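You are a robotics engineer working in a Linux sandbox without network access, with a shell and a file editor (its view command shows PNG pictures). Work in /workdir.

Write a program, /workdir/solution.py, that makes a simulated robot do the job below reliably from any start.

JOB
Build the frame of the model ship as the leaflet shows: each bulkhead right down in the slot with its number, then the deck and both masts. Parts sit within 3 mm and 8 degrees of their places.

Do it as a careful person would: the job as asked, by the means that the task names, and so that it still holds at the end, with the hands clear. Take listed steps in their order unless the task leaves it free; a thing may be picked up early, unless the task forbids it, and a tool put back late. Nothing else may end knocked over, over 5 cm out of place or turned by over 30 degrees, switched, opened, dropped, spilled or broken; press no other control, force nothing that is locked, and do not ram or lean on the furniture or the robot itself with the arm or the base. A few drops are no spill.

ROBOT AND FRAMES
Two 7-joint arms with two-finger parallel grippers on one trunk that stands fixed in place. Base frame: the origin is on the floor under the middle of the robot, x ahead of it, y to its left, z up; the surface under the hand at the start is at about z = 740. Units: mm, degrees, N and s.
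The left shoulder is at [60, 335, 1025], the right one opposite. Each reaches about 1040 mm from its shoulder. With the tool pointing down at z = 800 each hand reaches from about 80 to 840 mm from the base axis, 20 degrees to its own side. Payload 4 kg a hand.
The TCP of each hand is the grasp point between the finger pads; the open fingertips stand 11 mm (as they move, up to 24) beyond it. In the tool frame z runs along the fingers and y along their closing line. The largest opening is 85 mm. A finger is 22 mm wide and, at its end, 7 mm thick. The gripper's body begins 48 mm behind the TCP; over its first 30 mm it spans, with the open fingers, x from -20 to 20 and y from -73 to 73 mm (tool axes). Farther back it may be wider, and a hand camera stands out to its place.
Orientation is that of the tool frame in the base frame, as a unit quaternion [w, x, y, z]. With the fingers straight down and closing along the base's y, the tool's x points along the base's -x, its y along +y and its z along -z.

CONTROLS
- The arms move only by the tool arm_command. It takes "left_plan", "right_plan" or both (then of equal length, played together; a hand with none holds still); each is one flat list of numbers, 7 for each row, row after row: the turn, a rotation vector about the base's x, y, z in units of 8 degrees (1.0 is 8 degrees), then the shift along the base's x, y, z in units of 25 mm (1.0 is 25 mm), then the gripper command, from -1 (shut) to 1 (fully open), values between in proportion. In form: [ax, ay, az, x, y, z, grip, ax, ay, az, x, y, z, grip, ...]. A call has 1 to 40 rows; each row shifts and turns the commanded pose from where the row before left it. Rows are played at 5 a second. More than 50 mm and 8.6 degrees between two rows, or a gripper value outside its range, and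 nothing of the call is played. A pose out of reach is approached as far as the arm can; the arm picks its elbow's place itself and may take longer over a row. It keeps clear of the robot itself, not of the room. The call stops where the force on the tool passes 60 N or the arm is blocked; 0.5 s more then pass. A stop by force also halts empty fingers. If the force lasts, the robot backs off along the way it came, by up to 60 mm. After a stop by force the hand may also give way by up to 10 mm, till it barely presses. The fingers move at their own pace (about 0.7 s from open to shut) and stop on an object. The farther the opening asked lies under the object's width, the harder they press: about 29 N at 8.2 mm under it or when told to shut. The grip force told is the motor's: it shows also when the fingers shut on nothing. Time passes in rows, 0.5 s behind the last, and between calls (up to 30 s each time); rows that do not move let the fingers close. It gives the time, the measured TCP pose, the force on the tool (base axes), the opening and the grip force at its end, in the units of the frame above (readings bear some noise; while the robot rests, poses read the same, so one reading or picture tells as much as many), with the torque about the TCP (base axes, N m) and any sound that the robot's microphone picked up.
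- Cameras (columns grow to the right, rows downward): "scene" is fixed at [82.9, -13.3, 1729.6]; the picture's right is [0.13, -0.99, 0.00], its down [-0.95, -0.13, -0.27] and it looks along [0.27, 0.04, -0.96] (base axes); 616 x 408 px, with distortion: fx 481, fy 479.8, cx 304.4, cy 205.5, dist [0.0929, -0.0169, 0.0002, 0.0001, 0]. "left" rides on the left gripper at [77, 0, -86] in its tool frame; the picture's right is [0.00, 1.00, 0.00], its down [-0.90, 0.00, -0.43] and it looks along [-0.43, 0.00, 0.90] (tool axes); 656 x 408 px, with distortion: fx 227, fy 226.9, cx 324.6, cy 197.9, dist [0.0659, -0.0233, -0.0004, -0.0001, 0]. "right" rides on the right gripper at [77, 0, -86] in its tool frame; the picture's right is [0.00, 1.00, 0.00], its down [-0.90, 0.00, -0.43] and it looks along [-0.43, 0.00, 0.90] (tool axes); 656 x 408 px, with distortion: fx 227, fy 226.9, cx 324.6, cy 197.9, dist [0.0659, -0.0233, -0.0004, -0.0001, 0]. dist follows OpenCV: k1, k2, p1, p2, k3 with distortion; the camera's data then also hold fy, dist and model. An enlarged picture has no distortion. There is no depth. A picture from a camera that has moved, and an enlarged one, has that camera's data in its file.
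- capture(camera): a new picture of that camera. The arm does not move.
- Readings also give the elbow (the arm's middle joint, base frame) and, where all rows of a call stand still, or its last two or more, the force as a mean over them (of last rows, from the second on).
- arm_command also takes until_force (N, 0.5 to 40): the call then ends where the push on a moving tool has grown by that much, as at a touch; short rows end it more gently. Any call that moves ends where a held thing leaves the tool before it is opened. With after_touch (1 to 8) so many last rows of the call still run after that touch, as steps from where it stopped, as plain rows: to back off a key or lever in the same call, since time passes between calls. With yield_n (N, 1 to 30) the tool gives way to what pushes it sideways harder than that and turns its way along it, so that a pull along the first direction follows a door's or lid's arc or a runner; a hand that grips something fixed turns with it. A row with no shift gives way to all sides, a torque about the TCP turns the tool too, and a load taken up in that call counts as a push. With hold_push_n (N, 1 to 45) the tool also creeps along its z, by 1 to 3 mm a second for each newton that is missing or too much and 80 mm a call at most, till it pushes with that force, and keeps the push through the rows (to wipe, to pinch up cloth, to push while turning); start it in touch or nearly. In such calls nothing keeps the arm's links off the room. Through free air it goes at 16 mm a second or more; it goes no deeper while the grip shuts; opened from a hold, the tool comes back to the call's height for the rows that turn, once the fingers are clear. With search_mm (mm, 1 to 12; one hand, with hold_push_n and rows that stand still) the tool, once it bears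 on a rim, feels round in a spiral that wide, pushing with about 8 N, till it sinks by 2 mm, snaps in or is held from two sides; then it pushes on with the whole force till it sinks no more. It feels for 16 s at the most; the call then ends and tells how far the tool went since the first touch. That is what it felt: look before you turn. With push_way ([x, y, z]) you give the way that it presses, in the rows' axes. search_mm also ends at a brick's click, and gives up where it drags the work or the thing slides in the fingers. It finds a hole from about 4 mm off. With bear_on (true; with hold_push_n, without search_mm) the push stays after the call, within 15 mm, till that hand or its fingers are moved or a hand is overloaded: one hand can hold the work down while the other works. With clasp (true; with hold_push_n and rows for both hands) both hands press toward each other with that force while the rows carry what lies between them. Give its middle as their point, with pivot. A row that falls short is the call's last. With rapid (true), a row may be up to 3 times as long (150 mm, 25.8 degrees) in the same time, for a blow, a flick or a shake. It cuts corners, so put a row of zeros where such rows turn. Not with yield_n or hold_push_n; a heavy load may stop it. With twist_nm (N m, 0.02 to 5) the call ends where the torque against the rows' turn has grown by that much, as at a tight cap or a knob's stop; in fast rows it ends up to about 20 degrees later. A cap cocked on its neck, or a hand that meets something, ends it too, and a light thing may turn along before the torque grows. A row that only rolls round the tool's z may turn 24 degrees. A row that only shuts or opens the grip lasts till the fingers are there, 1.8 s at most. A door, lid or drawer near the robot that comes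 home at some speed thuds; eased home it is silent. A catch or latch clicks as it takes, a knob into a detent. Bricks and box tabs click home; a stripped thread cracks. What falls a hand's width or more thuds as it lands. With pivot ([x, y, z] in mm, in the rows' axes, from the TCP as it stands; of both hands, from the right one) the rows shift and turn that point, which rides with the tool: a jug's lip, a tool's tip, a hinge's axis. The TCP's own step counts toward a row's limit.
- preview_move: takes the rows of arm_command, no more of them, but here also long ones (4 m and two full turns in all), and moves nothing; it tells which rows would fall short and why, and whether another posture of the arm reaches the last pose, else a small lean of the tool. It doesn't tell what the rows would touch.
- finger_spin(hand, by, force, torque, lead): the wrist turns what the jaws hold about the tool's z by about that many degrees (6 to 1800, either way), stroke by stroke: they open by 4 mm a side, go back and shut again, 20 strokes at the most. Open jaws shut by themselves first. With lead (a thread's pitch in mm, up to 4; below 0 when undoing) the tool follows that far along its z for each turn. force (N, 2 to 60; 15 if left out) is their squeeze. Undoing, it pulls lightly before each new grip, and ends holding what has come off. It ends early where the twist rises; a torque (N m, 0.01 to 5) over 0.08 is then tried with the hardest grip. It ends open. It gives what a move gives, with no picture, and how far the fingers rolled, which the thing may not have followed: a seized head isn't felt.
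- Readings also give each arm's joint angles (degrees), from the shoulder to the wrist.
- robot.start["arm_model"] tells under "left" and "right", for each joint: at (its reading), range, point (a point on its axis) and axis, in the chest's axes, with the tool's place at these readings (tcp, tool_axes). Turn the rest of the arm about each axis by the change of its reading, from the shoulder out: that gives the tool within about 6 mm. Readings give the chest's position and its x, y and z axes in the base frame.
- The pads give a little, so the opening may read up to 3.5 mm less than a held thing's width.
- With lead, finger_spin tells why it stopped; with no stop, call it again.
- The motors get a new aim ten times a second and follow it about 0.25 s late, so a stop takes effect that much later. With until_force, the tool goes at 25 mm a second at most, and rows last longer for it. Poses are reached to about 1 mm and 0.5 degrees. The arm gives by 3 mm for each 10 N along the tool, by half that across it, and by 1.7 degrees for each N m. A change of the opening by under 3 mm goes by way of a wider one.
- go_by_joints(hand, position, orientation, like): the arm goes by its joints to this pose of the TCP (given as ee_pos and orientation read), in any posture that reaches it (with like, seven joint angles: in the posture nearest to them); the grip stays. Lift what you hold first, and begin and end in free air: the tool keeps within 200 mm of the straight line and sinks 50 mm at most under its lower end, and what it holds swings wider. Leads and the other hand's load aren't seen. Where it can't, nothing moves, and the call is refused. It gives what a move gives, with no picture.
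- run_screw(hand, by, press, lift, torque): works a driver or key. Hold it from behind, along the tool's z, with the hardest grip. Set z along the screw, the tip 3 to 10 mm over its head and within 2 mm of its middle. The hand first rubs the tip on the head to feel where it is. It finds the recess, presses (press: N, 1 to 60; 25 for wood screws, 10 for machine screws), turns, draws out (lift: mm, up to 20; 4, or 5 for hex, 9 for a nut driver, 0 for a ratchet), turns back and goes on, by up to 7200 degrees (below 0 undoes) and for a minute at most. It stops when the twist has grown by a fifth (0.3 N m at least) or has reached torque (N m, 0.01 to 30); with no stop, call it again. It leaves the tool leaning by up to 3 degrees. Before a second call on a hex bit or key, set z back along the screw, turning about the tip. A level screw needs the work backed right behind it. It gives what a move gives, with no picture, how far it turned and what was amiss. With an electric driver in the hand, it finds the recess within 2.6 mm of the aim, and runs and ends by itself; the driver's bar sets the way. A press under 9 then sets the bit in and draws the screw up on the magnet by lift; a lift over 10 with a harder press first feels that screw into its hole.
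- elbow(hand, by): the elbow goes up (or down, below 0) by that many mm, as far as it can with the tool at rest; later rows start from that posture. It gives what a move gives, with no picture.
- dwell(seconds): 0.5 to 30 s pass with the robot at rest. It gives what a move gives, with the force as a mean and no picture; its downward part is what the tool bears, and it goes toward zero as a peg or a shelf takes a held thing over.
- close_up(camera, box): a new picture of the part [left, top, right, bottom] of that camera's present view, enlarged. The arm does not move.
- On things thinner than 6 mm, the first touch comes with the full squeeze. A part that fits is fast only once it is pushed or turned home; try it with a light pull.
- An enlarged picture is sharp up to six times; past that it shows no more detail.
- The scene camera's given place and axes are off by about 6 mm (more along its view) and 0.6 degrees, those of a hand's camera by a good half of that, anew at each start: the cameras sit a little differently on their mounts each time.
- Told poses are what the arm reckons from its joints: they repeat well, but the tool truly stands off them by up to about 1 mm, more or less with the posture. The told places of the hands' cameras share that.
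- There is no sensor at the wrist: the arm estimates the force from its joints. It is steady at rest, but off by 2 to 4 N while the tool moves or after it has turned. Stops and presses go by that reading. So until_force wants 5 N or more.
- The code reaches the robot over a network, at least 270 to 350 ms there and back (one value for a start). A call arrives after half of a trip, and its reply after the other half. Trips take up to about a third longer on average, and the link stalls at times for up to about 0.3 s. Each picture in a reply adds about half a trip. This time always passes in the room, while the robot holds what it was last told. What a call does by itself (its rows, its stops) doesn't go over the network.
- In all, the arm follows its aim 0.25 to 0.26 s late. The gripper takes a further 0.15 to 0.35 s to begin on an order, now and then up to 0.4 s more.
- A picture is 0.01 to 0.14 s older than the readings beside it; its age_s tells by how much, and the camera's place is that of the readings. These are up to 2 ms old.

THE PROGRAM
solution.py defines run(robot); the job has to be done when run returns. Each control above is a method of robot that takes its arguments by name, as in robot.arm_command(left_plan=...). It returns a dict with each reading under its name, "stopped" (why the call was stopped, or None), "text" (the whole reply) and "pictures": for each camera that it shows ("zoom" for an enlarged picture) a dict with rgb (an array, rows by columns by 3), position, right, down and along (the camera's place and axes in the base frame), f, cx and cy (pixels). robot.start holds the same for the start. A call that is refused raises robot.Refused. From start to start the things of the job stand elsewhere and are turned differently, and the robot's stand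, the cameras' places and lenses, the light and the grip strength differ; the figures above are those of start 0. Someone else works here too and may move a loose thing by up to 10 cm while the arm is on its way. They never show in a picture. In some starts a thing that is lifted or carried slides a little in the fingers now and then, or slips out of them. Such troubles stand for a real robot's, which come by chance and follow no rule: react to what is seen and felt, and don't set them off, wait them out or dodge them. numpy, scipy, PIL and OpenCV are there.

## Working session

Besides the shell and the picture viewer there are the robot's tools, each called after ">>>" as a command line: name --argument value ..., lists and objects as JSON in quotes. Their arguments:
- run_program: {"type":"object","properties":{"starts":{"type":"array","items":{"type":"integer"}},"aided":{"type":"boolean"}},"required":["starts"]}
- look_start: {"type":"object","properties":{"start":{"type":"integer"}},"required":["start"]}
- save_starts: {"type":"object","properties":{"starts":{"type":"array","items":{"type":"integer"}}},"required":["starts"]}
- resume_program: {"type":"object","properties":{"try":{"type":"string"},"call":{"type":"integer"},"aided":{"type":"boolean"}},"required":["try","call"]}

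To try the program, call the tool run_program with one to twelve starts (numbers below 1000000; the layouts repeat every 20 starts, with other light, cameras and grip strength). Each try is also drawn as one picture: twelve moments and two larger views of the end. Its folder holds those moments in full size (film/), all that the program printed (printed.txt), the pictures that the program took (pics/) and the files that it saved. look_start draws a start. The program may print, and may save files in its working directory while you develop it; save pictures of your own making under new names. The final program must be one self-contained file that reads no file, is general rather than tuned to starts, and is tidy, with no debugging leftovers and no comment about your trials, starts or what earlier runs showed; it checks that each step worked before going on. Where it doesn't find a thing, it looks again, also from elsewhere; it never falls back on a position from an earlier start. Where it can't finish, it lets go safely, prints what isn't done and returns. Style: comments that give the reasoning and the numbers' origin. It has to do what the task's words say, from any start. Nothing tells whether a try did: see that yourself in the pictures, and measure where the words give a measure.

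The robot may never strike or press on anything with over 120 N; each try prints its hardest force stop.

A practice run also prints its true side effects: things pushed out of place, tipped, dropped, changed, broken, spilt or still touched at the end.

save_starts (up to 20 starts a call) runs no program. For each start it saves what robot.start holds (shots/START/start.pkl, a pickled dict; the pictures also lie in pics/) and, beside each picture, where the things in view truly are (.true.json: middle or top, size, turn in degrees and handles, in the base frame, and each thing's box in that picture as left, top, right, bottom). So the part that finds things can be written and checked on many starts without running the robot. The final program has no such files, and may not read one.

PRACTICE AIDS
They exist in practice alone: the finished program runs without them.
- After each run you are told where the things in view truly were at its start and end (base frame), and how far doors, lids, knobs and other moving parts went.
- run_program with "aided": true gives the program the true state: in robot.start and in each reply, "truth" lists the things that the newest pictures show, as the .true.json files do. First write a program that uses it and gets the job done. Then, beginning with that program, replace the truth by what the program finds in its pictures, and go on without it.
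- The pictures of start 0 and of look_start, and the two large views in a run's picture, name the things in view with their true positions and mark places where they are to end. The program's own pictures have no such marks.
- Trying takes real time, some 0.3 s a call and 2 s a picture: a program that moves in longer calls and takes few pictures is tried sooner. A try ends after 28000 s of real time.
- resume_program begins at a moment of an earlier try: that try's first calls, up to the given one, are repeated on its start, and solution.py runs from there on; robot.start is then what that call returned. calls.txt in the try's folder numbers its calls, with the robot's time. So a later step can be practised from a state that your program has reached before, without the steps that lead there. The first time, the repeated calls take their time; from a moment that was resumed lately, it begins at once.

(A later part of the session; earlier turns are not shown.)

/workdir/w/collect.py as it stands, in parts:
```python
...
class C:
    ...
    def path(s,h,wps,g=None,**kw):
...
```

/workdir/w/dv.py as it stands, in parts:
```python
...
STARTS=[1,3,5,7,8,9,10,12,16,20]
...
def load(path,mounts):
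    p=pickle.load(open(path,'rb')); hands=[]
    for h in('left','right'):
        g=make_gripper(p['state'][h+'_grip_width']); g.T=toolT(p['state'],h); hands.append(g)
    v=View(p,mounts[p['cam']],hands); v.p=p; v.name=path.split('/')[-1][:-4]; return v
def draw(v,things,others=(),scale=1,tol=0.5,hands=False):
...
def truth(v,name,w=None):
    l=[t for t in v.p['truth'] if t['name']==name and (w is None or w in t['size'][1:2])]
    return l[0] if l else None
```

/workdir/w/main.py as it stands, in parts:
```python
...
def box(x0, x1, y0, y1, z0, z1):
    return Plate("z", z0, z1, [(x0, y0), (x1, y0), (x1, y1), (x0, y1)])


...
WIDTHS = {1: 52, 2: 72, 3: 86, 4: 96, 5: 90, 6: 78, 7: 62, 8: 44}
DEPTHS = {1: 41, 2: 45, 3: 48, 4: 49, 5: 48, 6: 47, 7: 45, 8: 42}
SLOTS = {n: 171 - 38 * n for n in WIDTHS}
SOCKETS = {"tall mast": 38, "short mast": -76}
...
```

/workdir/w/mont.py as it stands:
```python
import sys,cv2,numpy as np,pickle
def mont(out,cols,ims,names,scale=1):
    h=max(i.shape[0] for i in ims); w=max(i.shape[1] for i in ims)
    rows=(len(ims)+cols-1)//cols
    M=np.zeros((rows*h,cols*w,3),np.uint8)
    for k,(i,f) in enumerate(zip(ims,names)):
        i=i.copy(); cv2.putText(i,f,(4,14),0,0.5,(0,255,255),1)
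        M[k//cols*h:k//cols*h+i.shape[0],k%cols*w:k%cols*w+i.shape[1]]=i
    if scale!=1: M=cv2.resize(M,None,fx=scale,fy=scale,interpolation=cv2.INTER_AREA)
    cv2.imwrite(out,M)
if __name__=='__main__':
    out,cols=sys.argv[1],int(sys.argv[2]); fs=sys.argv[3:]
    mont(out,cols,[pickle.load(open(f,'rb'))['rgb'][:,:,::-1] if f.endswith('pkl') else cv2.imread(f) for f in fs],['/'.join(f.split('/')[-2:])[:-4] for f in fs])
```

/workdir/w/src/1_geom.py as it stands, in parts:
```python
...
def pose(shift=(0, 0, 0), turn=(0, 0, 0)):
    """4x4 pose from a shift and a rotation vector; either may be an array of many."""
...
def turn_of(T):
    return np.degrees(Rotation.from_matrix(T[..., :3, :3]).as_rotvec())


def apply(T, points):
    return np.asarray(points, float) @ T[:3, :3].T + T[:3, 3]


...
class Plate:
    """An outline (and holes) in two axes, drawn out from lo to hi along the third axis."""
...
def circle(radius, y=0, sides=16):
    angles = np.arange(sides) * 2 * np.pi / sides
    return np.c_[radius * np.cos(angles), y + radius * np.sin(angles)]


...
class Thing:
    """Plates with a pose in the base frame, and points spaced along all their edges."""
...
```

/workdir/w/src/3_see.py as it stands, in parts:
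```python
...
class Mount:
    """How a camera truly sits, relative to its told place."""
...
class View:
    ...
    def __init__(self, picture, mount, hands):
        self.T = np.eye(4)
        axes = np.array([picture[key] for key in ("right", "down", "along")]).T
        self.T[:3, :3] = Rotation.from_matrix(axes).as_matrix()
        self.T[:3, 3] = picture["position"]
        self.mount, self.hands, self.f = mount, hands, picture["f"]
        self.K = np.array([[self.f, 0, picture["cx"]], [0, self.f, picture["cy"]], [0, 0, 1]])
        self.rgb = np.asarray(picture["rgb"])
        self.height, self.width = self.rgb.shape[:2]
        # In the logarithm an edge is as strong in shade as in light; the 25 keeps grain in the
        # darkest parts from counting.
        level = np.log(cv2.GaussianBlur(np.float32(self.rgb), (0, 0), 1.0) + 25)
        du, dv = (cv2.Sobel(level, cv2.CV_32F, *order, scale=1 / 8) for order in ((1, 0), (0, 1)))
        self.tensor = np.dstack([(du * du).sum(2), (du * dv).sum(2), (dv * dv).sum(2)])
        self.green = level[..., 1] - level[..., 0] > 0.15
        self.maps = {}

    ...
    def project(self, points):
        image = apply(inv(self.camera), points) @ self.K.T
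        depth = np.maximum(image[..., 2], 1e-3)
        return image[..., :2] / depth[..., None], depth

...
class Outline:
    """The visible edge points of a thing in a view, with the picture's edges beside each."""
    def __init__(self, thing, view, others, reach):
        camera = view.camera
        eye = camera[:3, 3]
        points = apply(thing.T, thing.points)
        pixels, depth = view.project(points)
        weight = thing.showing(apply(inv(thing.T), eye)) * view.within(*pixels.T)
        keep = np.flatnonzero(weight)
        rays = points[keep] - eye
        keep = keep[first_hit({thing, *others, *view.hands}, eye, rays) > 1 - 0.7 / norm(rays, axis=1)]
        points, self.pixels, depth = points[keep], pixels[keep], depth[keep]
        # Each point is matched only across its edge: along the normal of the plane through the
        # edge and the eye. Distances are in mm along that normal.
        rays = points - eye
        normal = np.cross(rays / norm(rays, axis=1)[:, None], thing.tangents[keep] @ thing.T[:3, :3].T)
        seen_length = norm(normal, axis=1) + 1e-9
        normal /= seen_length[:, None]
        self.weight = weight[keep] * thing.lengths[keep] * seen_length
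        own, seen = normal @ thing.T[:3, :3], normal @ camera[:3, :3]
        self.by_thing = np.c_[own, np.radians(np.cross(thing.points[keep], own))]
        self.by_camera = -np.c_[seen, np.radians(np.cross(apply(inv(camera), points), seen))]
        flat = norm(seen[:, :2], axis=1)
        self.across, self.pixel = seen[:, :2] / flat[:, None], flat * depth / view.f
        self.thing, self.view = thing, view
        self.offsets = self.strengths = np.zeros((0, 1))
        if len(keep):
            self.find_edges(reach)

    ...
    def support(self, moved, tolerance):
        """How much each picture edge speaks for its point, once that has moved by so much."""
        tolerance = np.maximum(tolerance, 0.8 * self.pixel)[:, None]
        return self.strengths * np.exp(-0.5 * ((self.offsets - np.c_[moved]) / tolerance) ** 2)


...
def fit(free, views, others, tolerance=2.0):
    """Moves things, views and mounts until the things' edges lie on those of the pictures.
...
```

View /workdir/w/a.png

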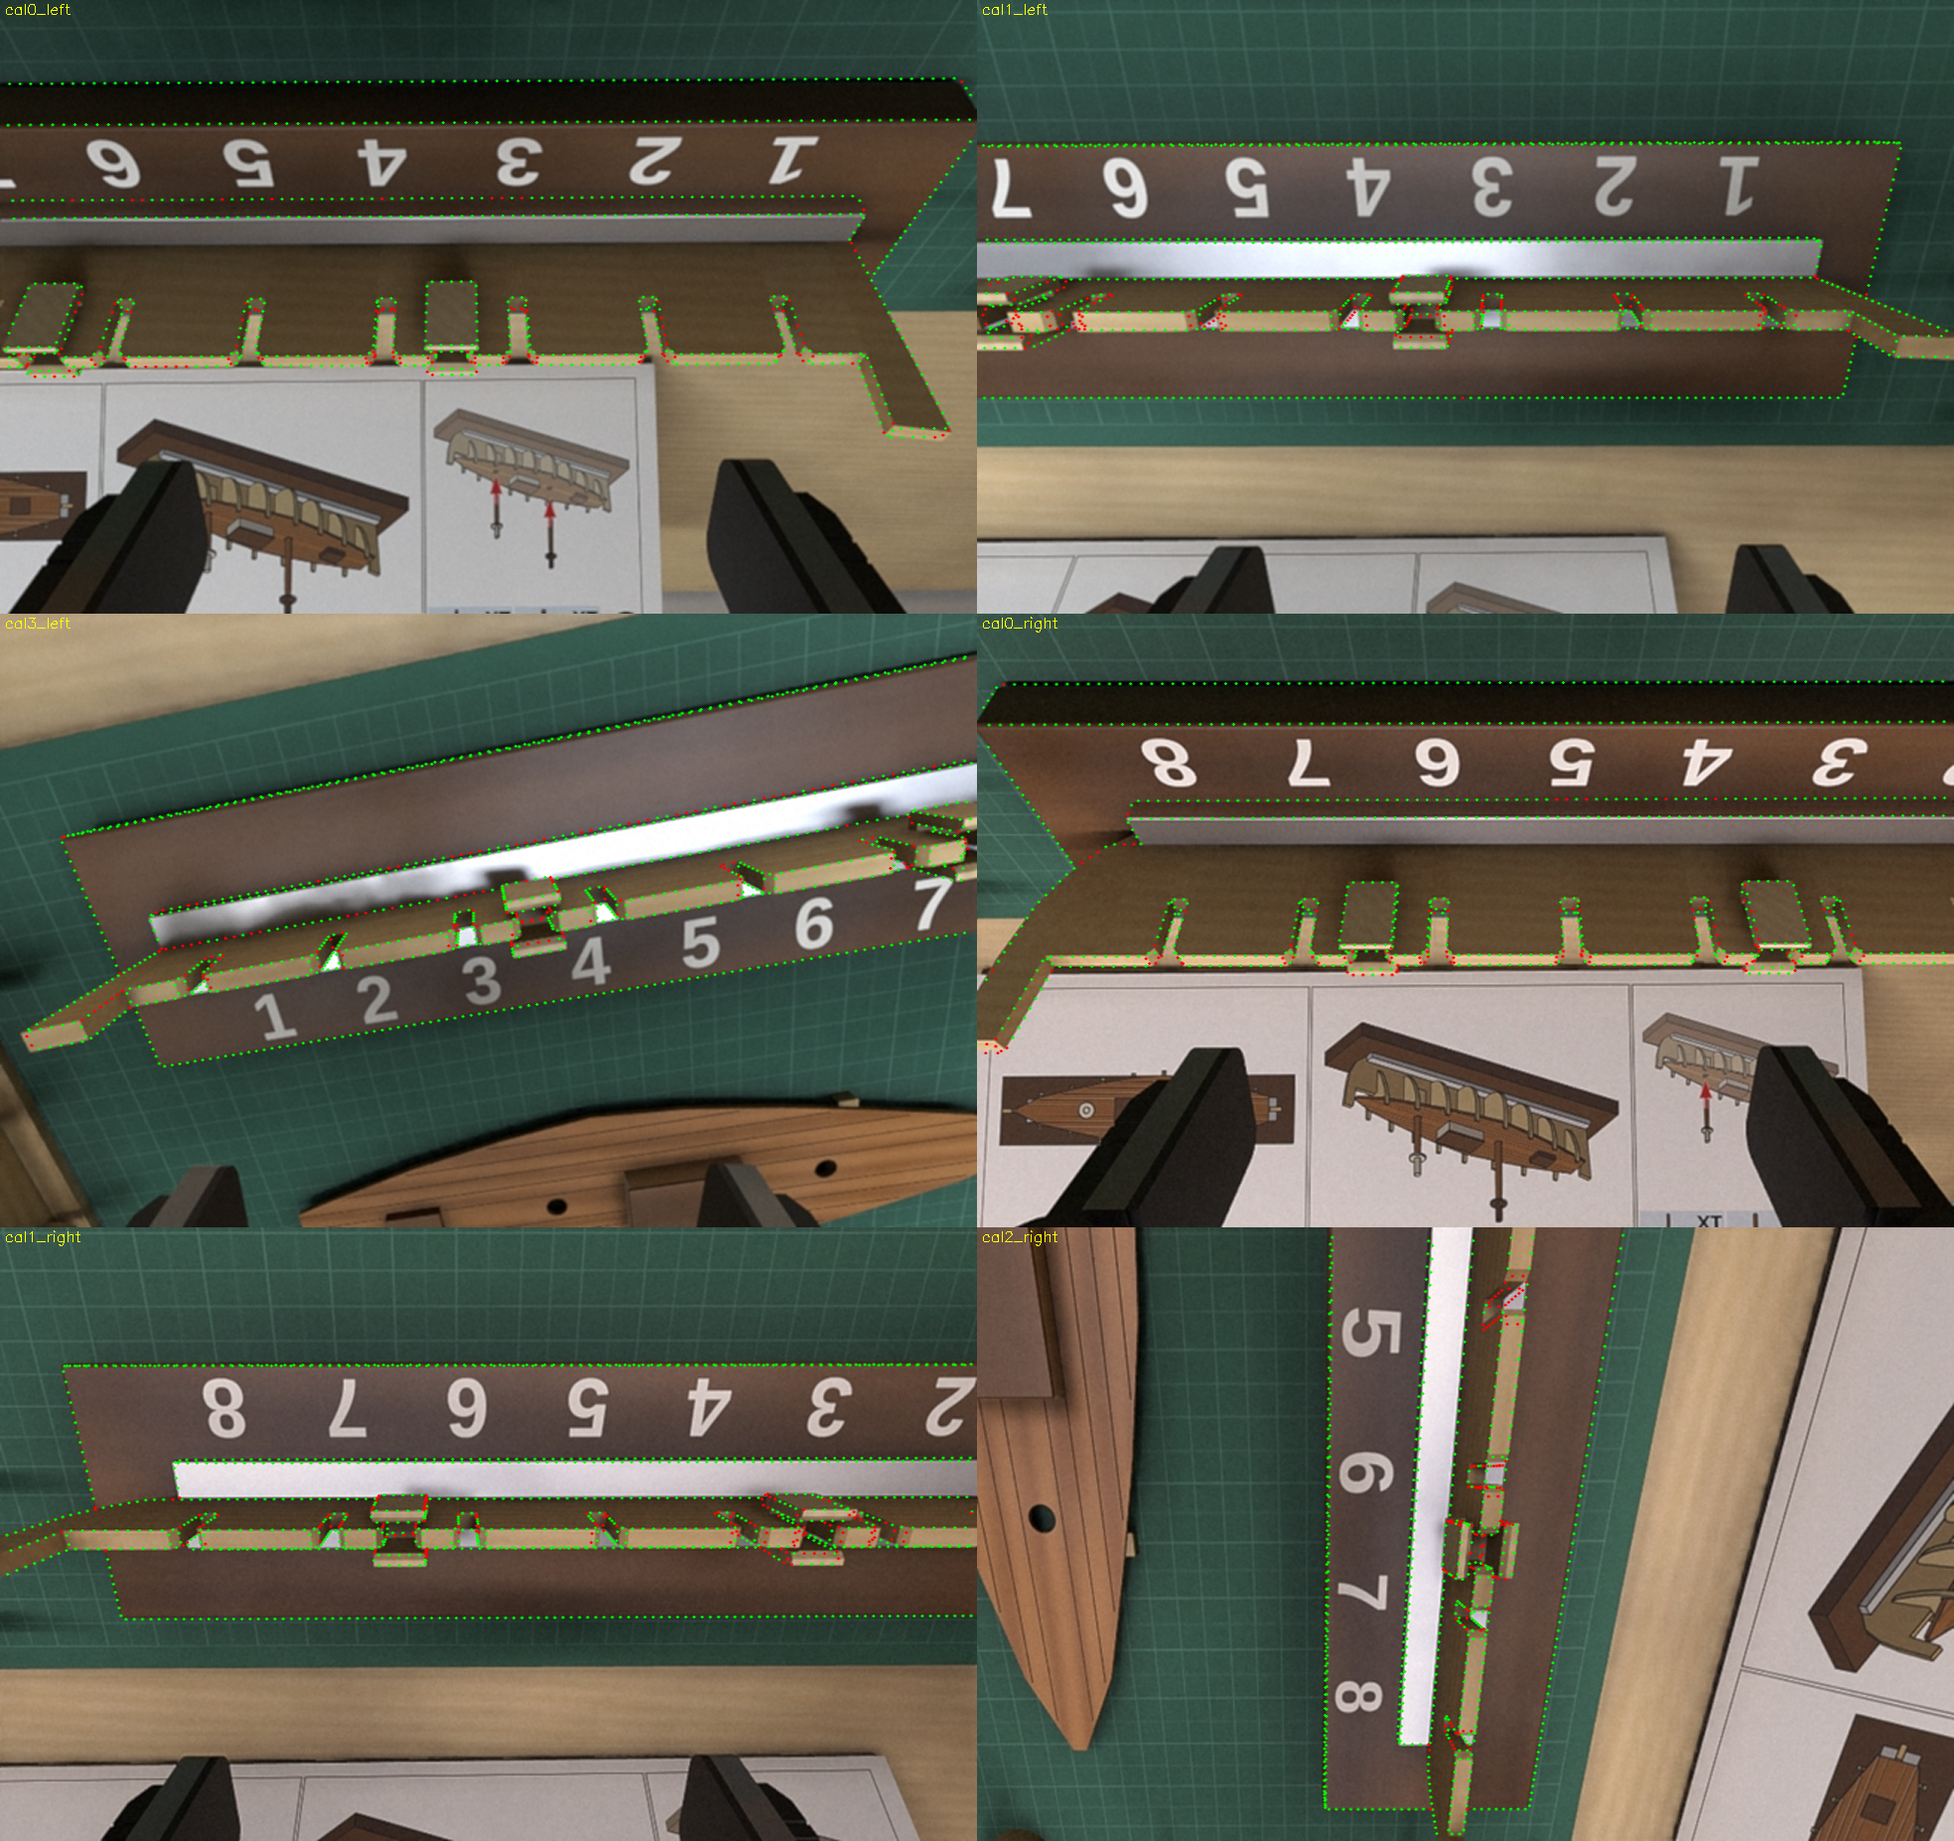

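```bash
cd /workdir && python3 - <<'E'
import re
p='w/src/3_see.py'; s=open(p).read()
a=s.index("        # In the logarithm"); b=s.index("        self.maps = {}")
s=s[:a]+'''        # Relative to the brightness around it, an edge is as strong in shade as in light; the 25
        # keeps grain in the darkest parts from counting.
        level = cv2.GaussianBlur(np.float32(self.rgb), (0, 0), 1) + 25
        around = cv2.GaussianBlur(level, (0, 0), 6)
        du, dv = (cv2.Sobel(level, cv2.CV_32F, *order) / 8 / around for order in ((1, 0), (0, 1)))
        self.tensor = np.dstack([(du * du).sum(2), (du * dv).sum(2), (dv * dv).sum(2)])
        self.green = level[..., 1] > 1.16 * level[..., 0]
'''+s[b:]
open(p,'w').write(s)
E
cat > w/ba.py <<'E'
from dv import *
def normal_eq(free,views,others,shapeJ,ns,tol=0.35,fscale=False,vs=(0.5,0.5,0.5,.1,.1,.1)):
    """Schur complement for shape params. shapeJ: {thing:(N,3,ns)}"""
    free={**{v:vs for v in views},**free}
    col={k:slice(ns+6*i,ns+6*i+6) for i,k in enumerate(free)}; n=ns+6*len(free)
    A=np.zeros((n,n)); b=np.zeros(n); A[ns:,ns:]=np.diag(1/np.concatenate(list(free.values()))**2.)
    rs=[]
    for t in free:
        if not isinstance(t,Thing): continue
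        for v in views:
            o=Outline(t,v,others,3*tol+.5)
            if not len(o.weight): continue
            J=np.zeros((len(o.weight),n)); J[:,col[t]]=o.by_thing
            for it in {v,v.mount}&set(free): J[:,col[it]]=o.by_camera
            if t in shapeJ:
                px,_=v.project(apply(t.T,t.points))
                idx=np.array([np.argmin(np.abs(px-q).sum(1)) for q in o.pixels]) if not hasattr(o,'keep') else o.keep
                J[:,:ns]=np.einsum('ni,nik->nk',o.by_thing[:,:3],shapeJ[t][idx])
            su=o.support(0,tol); vo=su.sum(1)+1e-9; w=o.weight/10*vo/(vo+.2)/.09; r=(su*o.offsets).sum(1)/vo
            A+=J.T@(J*w[:,None]); bb=J.T@(w*r); b[:ns]+=bb[:ns]; rs.append((w@r**2,w.sum()))
    S=A[:ns,:ns]-A[:ns,ns:]@np.linalg.solve(A[ns:,ns:],A[ns:,:ns])
    return S,b[:ns],np.sum(rs,0)
def shapeJac(mk,P):
    t=mk(P); J=[]
    for k in P:
        for e in (1e-5,-1e-5):
            u=mk({**P,k:P[k]+e})
            if len(u.points)==len(t.points): J.append((u.points-t.points)/e); break
        else: raise Exception(k)
    return t,np.stack(J,2)
E
sed -i 's/        self.thing, self.view = thing, view/        self.thing, self.view, self.keep = thing, view, keep/' w/src/3_see.py
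cat > w/t2.py <<'E'
from ba import *
from types import SimpleNamespace as NS
def mk(P):
    p=NS(**P)
    def notch(m,half,mouth,ch,top,floor):
        side=[(mouth,top),(half,top-ch),(half,floor)]
        return [(m-d,z) for d,z in side]+[(m+d,z) for d,z in side[::-1]]
    cuts=[(y,p.sh,p.sm,p.sc,p.top,p.sf) for y in SLOTS.values()]+[(y,p.mh,p.mm,p.sc,p.top,p.mf) for y in SOCKETS.values()]
    o=[(p.a0,25),(p.s0,25),(p.s1,36),(p.s2,49),(p.s3,67),(p.s4,p.st),(p.s5,p.st),(p.s6,p.top)]
    for c in sorted(cuts): o+=notch(*c)
    o+=[(p.a1,p.top),(p.a2,p.at),(p.a3,p.at)]
    ch=[Plate('y',y-p.cl,y+p.cl,[(s*p.co,p.cb),(s*p.co,p.top),(s*p.cm,p.top),(s*p.ci,p.top-p.sc),(s*p.ci,p.cb)]) for y in SOCKETS.values() for s in(1,-1)]
    return Thing('keel',[Plate('x',-p.t,p.t,o),box(-p.bx,p.bx,p.by0,p.by1,0,p.bz),box(-p.rx,p.rx,p.ry0,p.ry1,p.bz,p.rz)]+ch,3)
P=dict(sh=2.7,sm=4.7,sc=2,top=67,sf=47,mh=4.5,mm=6.5,mf=50.5,a0=160.4,s0=-160,s1=-168.6,s2=-174.3,s3=-177.2,s4=-181.3,s5=-168.7,s6=-165,st=94,a1=151.7,a2=151.7,a3=166,at=90,cl=7,co=7.5,cm=6.3,ci=4.5,cb=45,t=2.5,bx=42,by0=-182,by1=182,bz=18,rx=14,ry0=-150,ry1=160,rz=25.5)
P={k:v+np.random.rand()*.01 for k,v in P.items()}
cal=pickle.load(open('w/cal.pkl','rb')); D={}
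for s in STARTS:
    M={h:Mount() for h in('left','right','scene')}
    V=[load(f'runs/008_start{s}/{n}_{h}.pkl',M) for h in('left','right') for n in('cal0','cal1','cal2','cal3','rack')]
    D[s]=(M,V,[v.T for v in V])
for it in range(8):
    keel,J=shapeJac(mk,P); A=np.eye(len(P))*2; b=np.zeros(len(P)); R=0; out={}; res=[]
    for s,(M,V,T0) in D.items():
        for v,T in zip(V,T0): v.T=T
        for h in M: M[h].T=cal[s][1][h]
        c=np.array(truth(V[0],'keel')['centre']); c[2]=751; keel.T=pose(c)
        fr={keel:(5,5,5,.5,.5,1),M['left']:(3,3,3,.4,.4,.4),M['right']:(3,3,3,.4,.4,.4)}
        fit(fr,V,[],1)
        S,bb,r=normal_eq(fr,V,[],{keel:J},len(P),tol=.5 if it<4 else .35); A+=S; b+=bb; R=R+r
        out[s]=(keel.T,{h:M[h].T for h in M}); res.append(np.r_[keel.T[:3,3]-c,turn_of(keel.T),np.std([np.r_[(inv(T)@v.T)[:3,3],turn_of(inv(T)@v.T)] for v,T in zip(V,T0)],0)])
    d=np.linalg.solve(A,b); P={k:P[k]+x for k,x in zip(P,d)}
    print(it,np.sqrt(R[0]/R[1]).round(3),R[1].round(),np.mean(res,0),np.std(res,0)[:6])
print({k:round(float(v),2) for k,v in P.items()})
pickle.dump(out,open('w/cal.pkl','wb'))
mont('w/a.png',2,[draw(v,[keel],scale=1.5,tol=.3) for v in V[:2]+V[4:8]],[v.name for v in V[:2]+V[4:8]])
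E
python3 w/t2.py
```

```text
0 0.311 136067.0 [ 0.3   0.26 -0.55  0.02 -0.28 -0.02  0.23  0.47  0.75  0.07  0.07  0.03] [0.41 0.33 0.27 0.05 0.12 0.07]
1 0.275 126806.0 [ 0.41  0.24  0.03  0.02 -0.44 -0.02  0.18  0.33  0.5   0.07  0.06  0.04] [0.4  0.34 0.29 0.05 0.08 0.06]
2 0.274 127593.0 [ 0.23  0.22 -0.68  0.03 -0.32 -0.04  0.23  0.34  0.44  0.08  0.08  0.06] [0.48 0.33 0.26 0.07 0.16 0.07]
3 0.272 128147.0 [ 0.05  0.23 -0.58  0.02 -0.21 -0.04  0.25  0.34  0.41  0.09  0.09  0.07] [0.46 0.34 0.25 0.06 0.15 0.08]
4 0.256 123559.0 [-0.01  0.23 -0.35  0.03 -0.18 -0.04  0.27  0.35  0.38  0.1   0.09  0.08] [0.42 0.33 0.24 0.05 0.1  0.07]
5 0.255 123883.0 [-0.14  0.24 -0.3   0.03 -0.11 -0.04  0.3   0.31  0.34  0.09  0.1   0.08] [0.35 0.34 0.29 0.06 0.09 0.06]
6 0.253 124066.0 [-0.18  0.24 -0.17  0.02 -0.08 -0.03  0.31  0.3   0.33  0.09  0.1   0.09] [0.38 0.34 0.3  0.05 0.08 0.05]
7 0.252 124010.0 [-0.18  0.25 -0.16  0.02 -0.09 -0.03  0.32  0.3   0.33  0.09  0.1   0.09] [0.38 0.34 0.3  0.05 0.08 0.05]
{'sh': 2.71, 'sm': 4.4, 'sc': 2.71, 'top': 68.61, 'sf': 48.21, 'mh': 4.39, 'mm': 6.03, 'mf': 49.34, 'a0': 160.29, 's0': -157.3, 's1': -167.21, 's2': -173.11, 's3': -177.62, 's4': -181.03, 's5': -168.76, 's6': -164.81, 'st': 94.9, 'a1': 151.83, 'a2': 151.74, 'a3': 165.91, 'at': 92.05, 'cl': 7.02, 'co': 7.6, 'cm': 5.39, 'ci': 4.41, 'cb': 46.46, 't': 2.59, 'bx': 41.21, 'by0': -181.46, 'by1': 181.48, 'bz': 19.51, 'rx': 13.38, 'ry0': -150.25, 'ry1': 160.26, 'rz': 26.07}
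```

```bash
cd /workdir && python3 - <<'E'
s=open('w/t2.py').read()
s=s.replace("P={k:v+np.random","P={'sh': 2.71, 'sm': 4.4, 'sc': 2.71, 'top': 68.61, 'sf': 48.21, 'mh': 4.39, 'mm': 6.03, 'mf': 50.5, 'a0': 160.29, 's0': -157.3, 's1': -167.21, 's2': -173.11, 's3': -177.62, 's4': -181.03, 's5': -168.76, 's6': -164.81, 'st': 94.9, 'a1': 151.83, 'a2': 151.74, 'a3': 165.91, 'at': 92.05, 'cl': 7.02, 'co': 7.6, 'cm': 5.9, 'ci': 4.41, 'cb': 46.46, 't': 2.59, 'bx': 41.21, 'by0': -181.46, 'by1': 181.48, 'bz': 19.51, 'rx': 13.38, 'ry0': -150.25, 'ry1': 160.26, 'rz': 26.07,'bx0':42,'by':182,'bz0':18}\nP={k:v+np.random")
s=s.replace("box(-p.bx,p.bx,p.by0,p.by1,0,p.bz)","box(-p.bx0,p.bx0,-p.by,p.by,0,p.bz0)")
open('w/t2.py','w').write(s)
E
python3 w/t2.py; python3 - <<'E'
import pickle,cv2,numpy as np,sys
sys.path.insert(0,'/workdir/w')
from mont import mont
L=[]
for f,b in(('008_start1/cal0_left',(496,30,656,190)),('008_start1/cal0_right',(0,30,160,190)),('008_start1/rack_right',(420,130,580,290)),('008_start3/cal0_left',(496,30,656,190)),('008_start5/cal3_left',(30,140,190,300)),('008_start5/b8_in_o',(0,40,160,200))):
    im=pickle.load(open(f'/workdir/runs/{f}.pkl','rb'))['rgb'][b[1]:b[3],b[0]:b[2],::-1]
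    L.append(cv2.resize((255*(im/255)**.6).astype(np.uint8),None,fx=3.5,fy=3.5,interpolation=cv2.INTER_CUBIC))
mont('/workdir/w/b.png',3,L,['']*6)
E
```

```text
0 0.312 123561.0 [ 0.72  0.25 -1.27  0.04 -0.53 -0.04  0.23  0.29  0.55  0.08  0.09  0.08] [0.41 0.34 0.26 0.05 0.08 0.06]
1 0.275 126691.0 [ 0.53  0.24 -0.08  0.03 -0.49 -0.04  0.23  0.23  0.45  0.06  0.07  0.05] [0.41 0.34 0.29 0.06 0.09 0.06]
2 0.269 127391.0 [ 0.31  0.22 -0.07  0.03 -0.37 -0.04  0.22  0.29  0.45  0.09  0.07  0.06] [0.45 0.34 0.33 0.06 0.12 0.06]
3 0.27 127889.0 [ 0.09  0.22 -0.02  0.02 -0.25 -0.04  0.25  0.31  0.45  0.08  0.08  0.07] [0.53 0.33 0.3  0.06 0.19 0.06]
4 0.255 123206.0 [-0.01  0.23  0.02  0.03 -0.2  -0.04  0.25  0.33  0.4   0.09  0.09  0.08] [0.49 0.34 0.26 0.06 0.16 0.08]
5 0.252 123653.0 [-0.1   0.24  0.02  0.02 -0.14 -0.03  0.3   0.34  0.37  0.09  0.1   0.08] [0.36 0.35 0.25 0.07 0.1  0.08]
6 0.251 123636.0 [-0.1   0.24  0.11  0.02 -0.15 -0.03  0.32  0.34  0.36  0.1   0.1   0.08] [0.36 0.35 0.25 0.07 0.1  0.08]
7 0.251 123652.0 [-0.08  0.24  0.03  0.01 -0.15 -0.03  0.31  0.34  0.35  0.09  0.1   0.08] [0.37 0.34 0.25 0.06 0.1  0.08]
{'sh': 2.71, 'sm': 4.39, 'sc': 2.74, 'top': 68.59, 'sf': 48.19, 'mh': 4.38, 'mm': 6.03, 'mf': 49.32, 'a0': 160.27, 's0': -157.41, 's1': -167.26, 's2': -173.15, 's3': -177.65, 's4': -181.07, 's5': -168.79, 's6': -164.84, 'st': 94.87, 'a1': 151.8, 'a2': 151.83, 'a3': 165.9, 'at': 91.94, 'cl': 7.02, 'co': 7.6, 'cm': 5.39, 'ci': 4.4, 'cb': 46.44, 't': 2.59, 'bx': 41.21, 'by0': -181.45, 'by1': 181.49, 'bz': 19.71, 'rx': 13.46, 'ry0': -150.24, 'ry1': 160.24, 'rz': 26.1, 'bx0': 41.26, 'by': 181.51, 'bz0': 19.41}
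```

View /workdir/w/b.png

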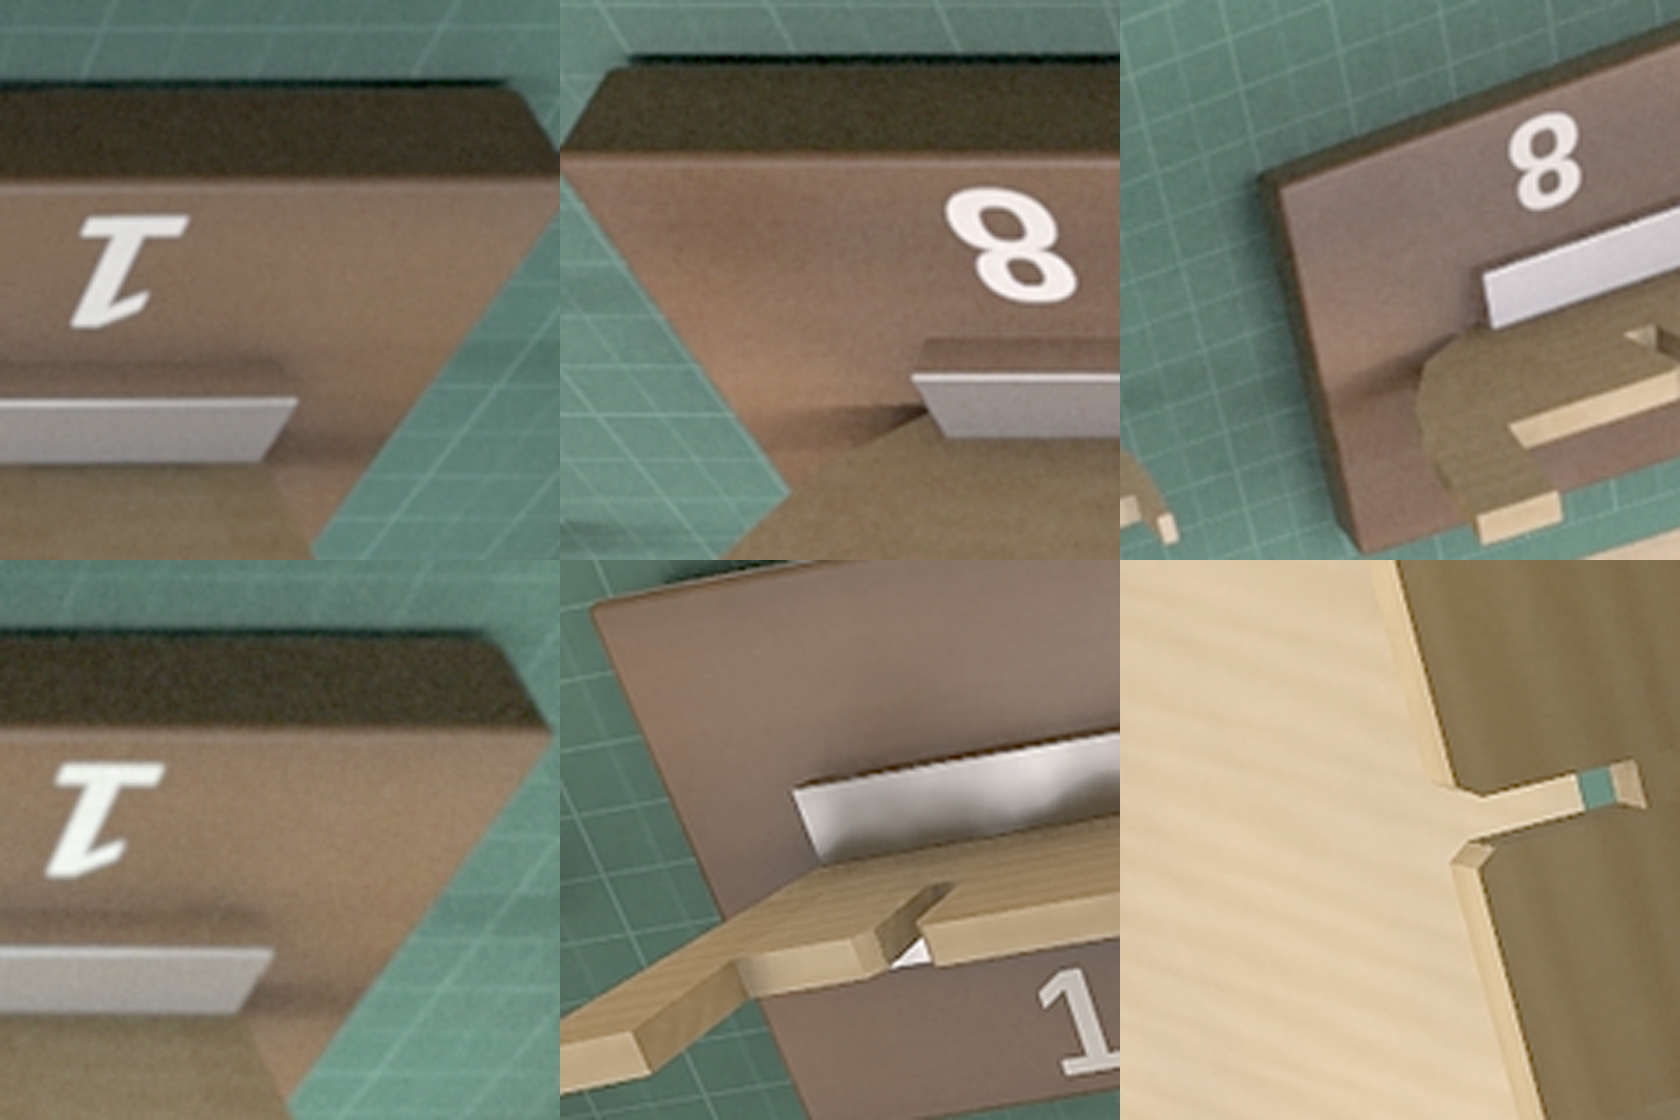

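```bash
cd /workdir && python3 - <<'E'
s=open('w/t2.py').read()
s=s.replace("-p.by,p.by,0,p.bz0)","-p.by,p.by,-8,p.bz0)").replace("'bx0':42,'by':182,'bz0':18}","'bx0':41.3,'by':181.5,'bz0':19.4}\nfor k in 'top sf st at cb bz rz bz0'.split(): P[k]-=.6\nboard=Thing('b',[box(-208,72,-330,330,-11,0)],20)")
s=s.replace("fit(fr,V,[],1)","board.T=keel.T; fit(fr,V,[board],1)").replace("normal_eq(fr,V,[]","normal_eq(fr,V,[board]").replace("keel:(5,5,5,.5,.5,1)","keel:(5,5,5,.03,.03,1)")
open('w/t2.py','w').write(s)
E
python3 w/t2.py; python3 -c "
import pickle,sys
sys.path.insert(0,'w')
from dv import *
c=pickle.load(open('w/cal.pkl','rb'))
for s in c: print(s,*[np.r_[c[s][1][h][:3,3],turn_of(c[s][1][h])] for h in ('left','right')])"
```

```text
0 0.283 118300.0 [-0.34  0.23  0.72  0.   -0.03 -0.03  0.28  0.23  0.23  0.07  0.09  0.08] [0.29 0.29 0.33 0.01 0.02 0.06]
1 0.291 122173.0 [-0.26  0.23  0.47  0.   -0.04 -0.03  0.22  0.22  0.24  0.07  0.07  0.07] [0.29 0.29 0.35 0.01 0.02 0.06]
2 0.277 122724.0 [-0.29  0.22  1.65  0.   -0.03 -0.03  0.23  0.21  0.24  0.05  0.07  0.06] [0.29 0.29 0.32 0.01 0.02 0.06]
3 0.277 122677.0 [-0.3   0.22  1.87  0.   -0.02 -0.03  0.22  0.21  0.24  0.06  0.07  0.06] [0.29 0.29 0.31 0.01 0.02 0.06]
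4 0.26 117930.0 [-0.3   0.22  1.87  0.   -0.02 -0.03  0.22  0.21  0.24  0.06  0.07  0.06] [0.29 0.29 0.31 0.01 0.02 0.06]
5 0.258 117956.0 [-0.3   0.23  1.89  0.   -0.02 -0.03  0.24  0.22  0.25  0.06  0.07  0.06] [0.29 0.29 0.31 0.01 0.02 0.06]
6 0.257 117913.0 [-0.3   0.23  1.87  0.   -0.02 -0.03  0.23  0.22  0.25  0.06  0.07  0.06] [0.29 0.29 0.31 0.01 0.02 0.06]
7 0.257 117885.0 [-0.3   0.23  1.87  0.   -0.02 -0.03  0.23  0.22  0.25  0.06  0.07  0.06] [0.29 0.29 0.31 0.01 0.02 0.06]
{'sh': 2.74, 'sm': 4.41, 'sc': 2.54, 'top': 66.39, 'sf': 46.12, 'mh': 4.39, 'mm': 6.02, 'mf': 47.15, 'a0': 160.38, 's0': -160.06, 's1': -168.14, 's2': -173.81, 's3': -177.97, 's4': -180.92, 's5': -168.86, 's6': -164.97, 'st': 92.61, 'a1': 151.92, 'a2': 152.03, 'a3': 165.91, 'at': 89.63, 'cl': 7.03, 'co': 7.59, 'cm': 5.41, 'ci': 4.41, 'cb': 44.25, 't': 2.67, 'bx': 41.21, 'by0': -181.46, 'by1': 181.48, 'bz': 17.52, 'rx': 13.32, 'ry0': -150.41, 'ry1': 160.39, 'rz': 23.81, 'bx0': 41.38, 'by': 181.55, 'bz0': 17.45}
1 [ 0.71  0.23 -0.27  0.21 -0.21  0.35] [ 0.71  3.51 -3.05  0.28 -0.18  0.28]
3 [ 3.17  1.99 -1.41  0.08  0.09  0.04] [-0.44 -0.47  3.21  0.37 -0.44  0.2 ]
5 [ 0.91  0.52 -4.17  0.44  0.23  0.05] [ 2.17  0.32 -5.81  0.27 -0.01  0.18]
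7 [-1.25 -1.66 -3.11  0.35 -0.03  0.07] [ 4.91  1.11  0.36  0.34 -0.2  -0.12]
8 [-3.    2.49 -4.01  0.28  0.36  0.34] [ 2.49 -1.52  8.02  0.41  0.05 -0.12]
9 [-3.43  3.61 -2.46  0.38 -0.13  0.03] [-1.91 -0.13  0.67  0.25 -0.34  0.26]
10 [3.86 2.39 0.31 0.36 0.22 0.28] [ 3.66  3.49  1.91  0.13 -0.55 -0.11]
12 [ 0.58 -0.55 -1.08  0.28 -0.25 -0.09] [ 0.81 -0.13  3.02 -0.04 -0.36 -0.03]
16 [-3.04 -2.73 -1.55  0.24  0.09  0.  ] [-2.12 -1.05 -3.41  0.22 -0.35 -0.08]
20 [-3.62 -3.57 -0.99  0.09 -0.08 -0.01] [ 1.66 -1.4  -4.98  0.4  -0.4   0.12]
```

```bash
cd /workdir && cat > w/t3.py <<'E'
from dv import *
cal=pickle.load(open('w/cal.pkl','rb'))
L=[];N=[]
for n in range(1,9):
  for s in (5,9,10,12):
    M={h:Mount() for h in('left','right','scene')}
    for h in M: M[h].T=cal[s][1][h]
    v=load(f'runs/008_start{s}/b{n}_high.pkl',M)
    t=truth(v,'bulkhead',WIDTHS[n])
    if t['tilt']: continue
    c=np.array(t['centre'],float); c[2]+=(DEPTHS[n]+12)/2-12
    sg=np.sign(v.T[1,3]-c[1])
    k=9; x,z=np.meshgrid(np.arange(-54*k,12*k)/k,np.arange(16*k,-54*k,-1)/k)
    u,_=v.project(np.dstack([x,x*0+2.5*sg,z])+c)
    im=cv2.remap(v.rgb[:,:,::-1],np.float32(u[...,0]),np.float32(u[...,1]),cv2.INTER_CUBIC)
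    im=(255*(im/255)**.7).astype(np.uint8)
    for a in range(-50,11,10):
        for b in range(-50,11,10): cv2.circle(im,((a+54)*k,(16-b)*k),2 if a or b else 4,(0,0,255),-1)
    L.append(im);N.append(f'{n} s{s}'); break
mont('w/a.png',3,L,N)
E
python3 w/t3.py
```

```text
(no output)
```

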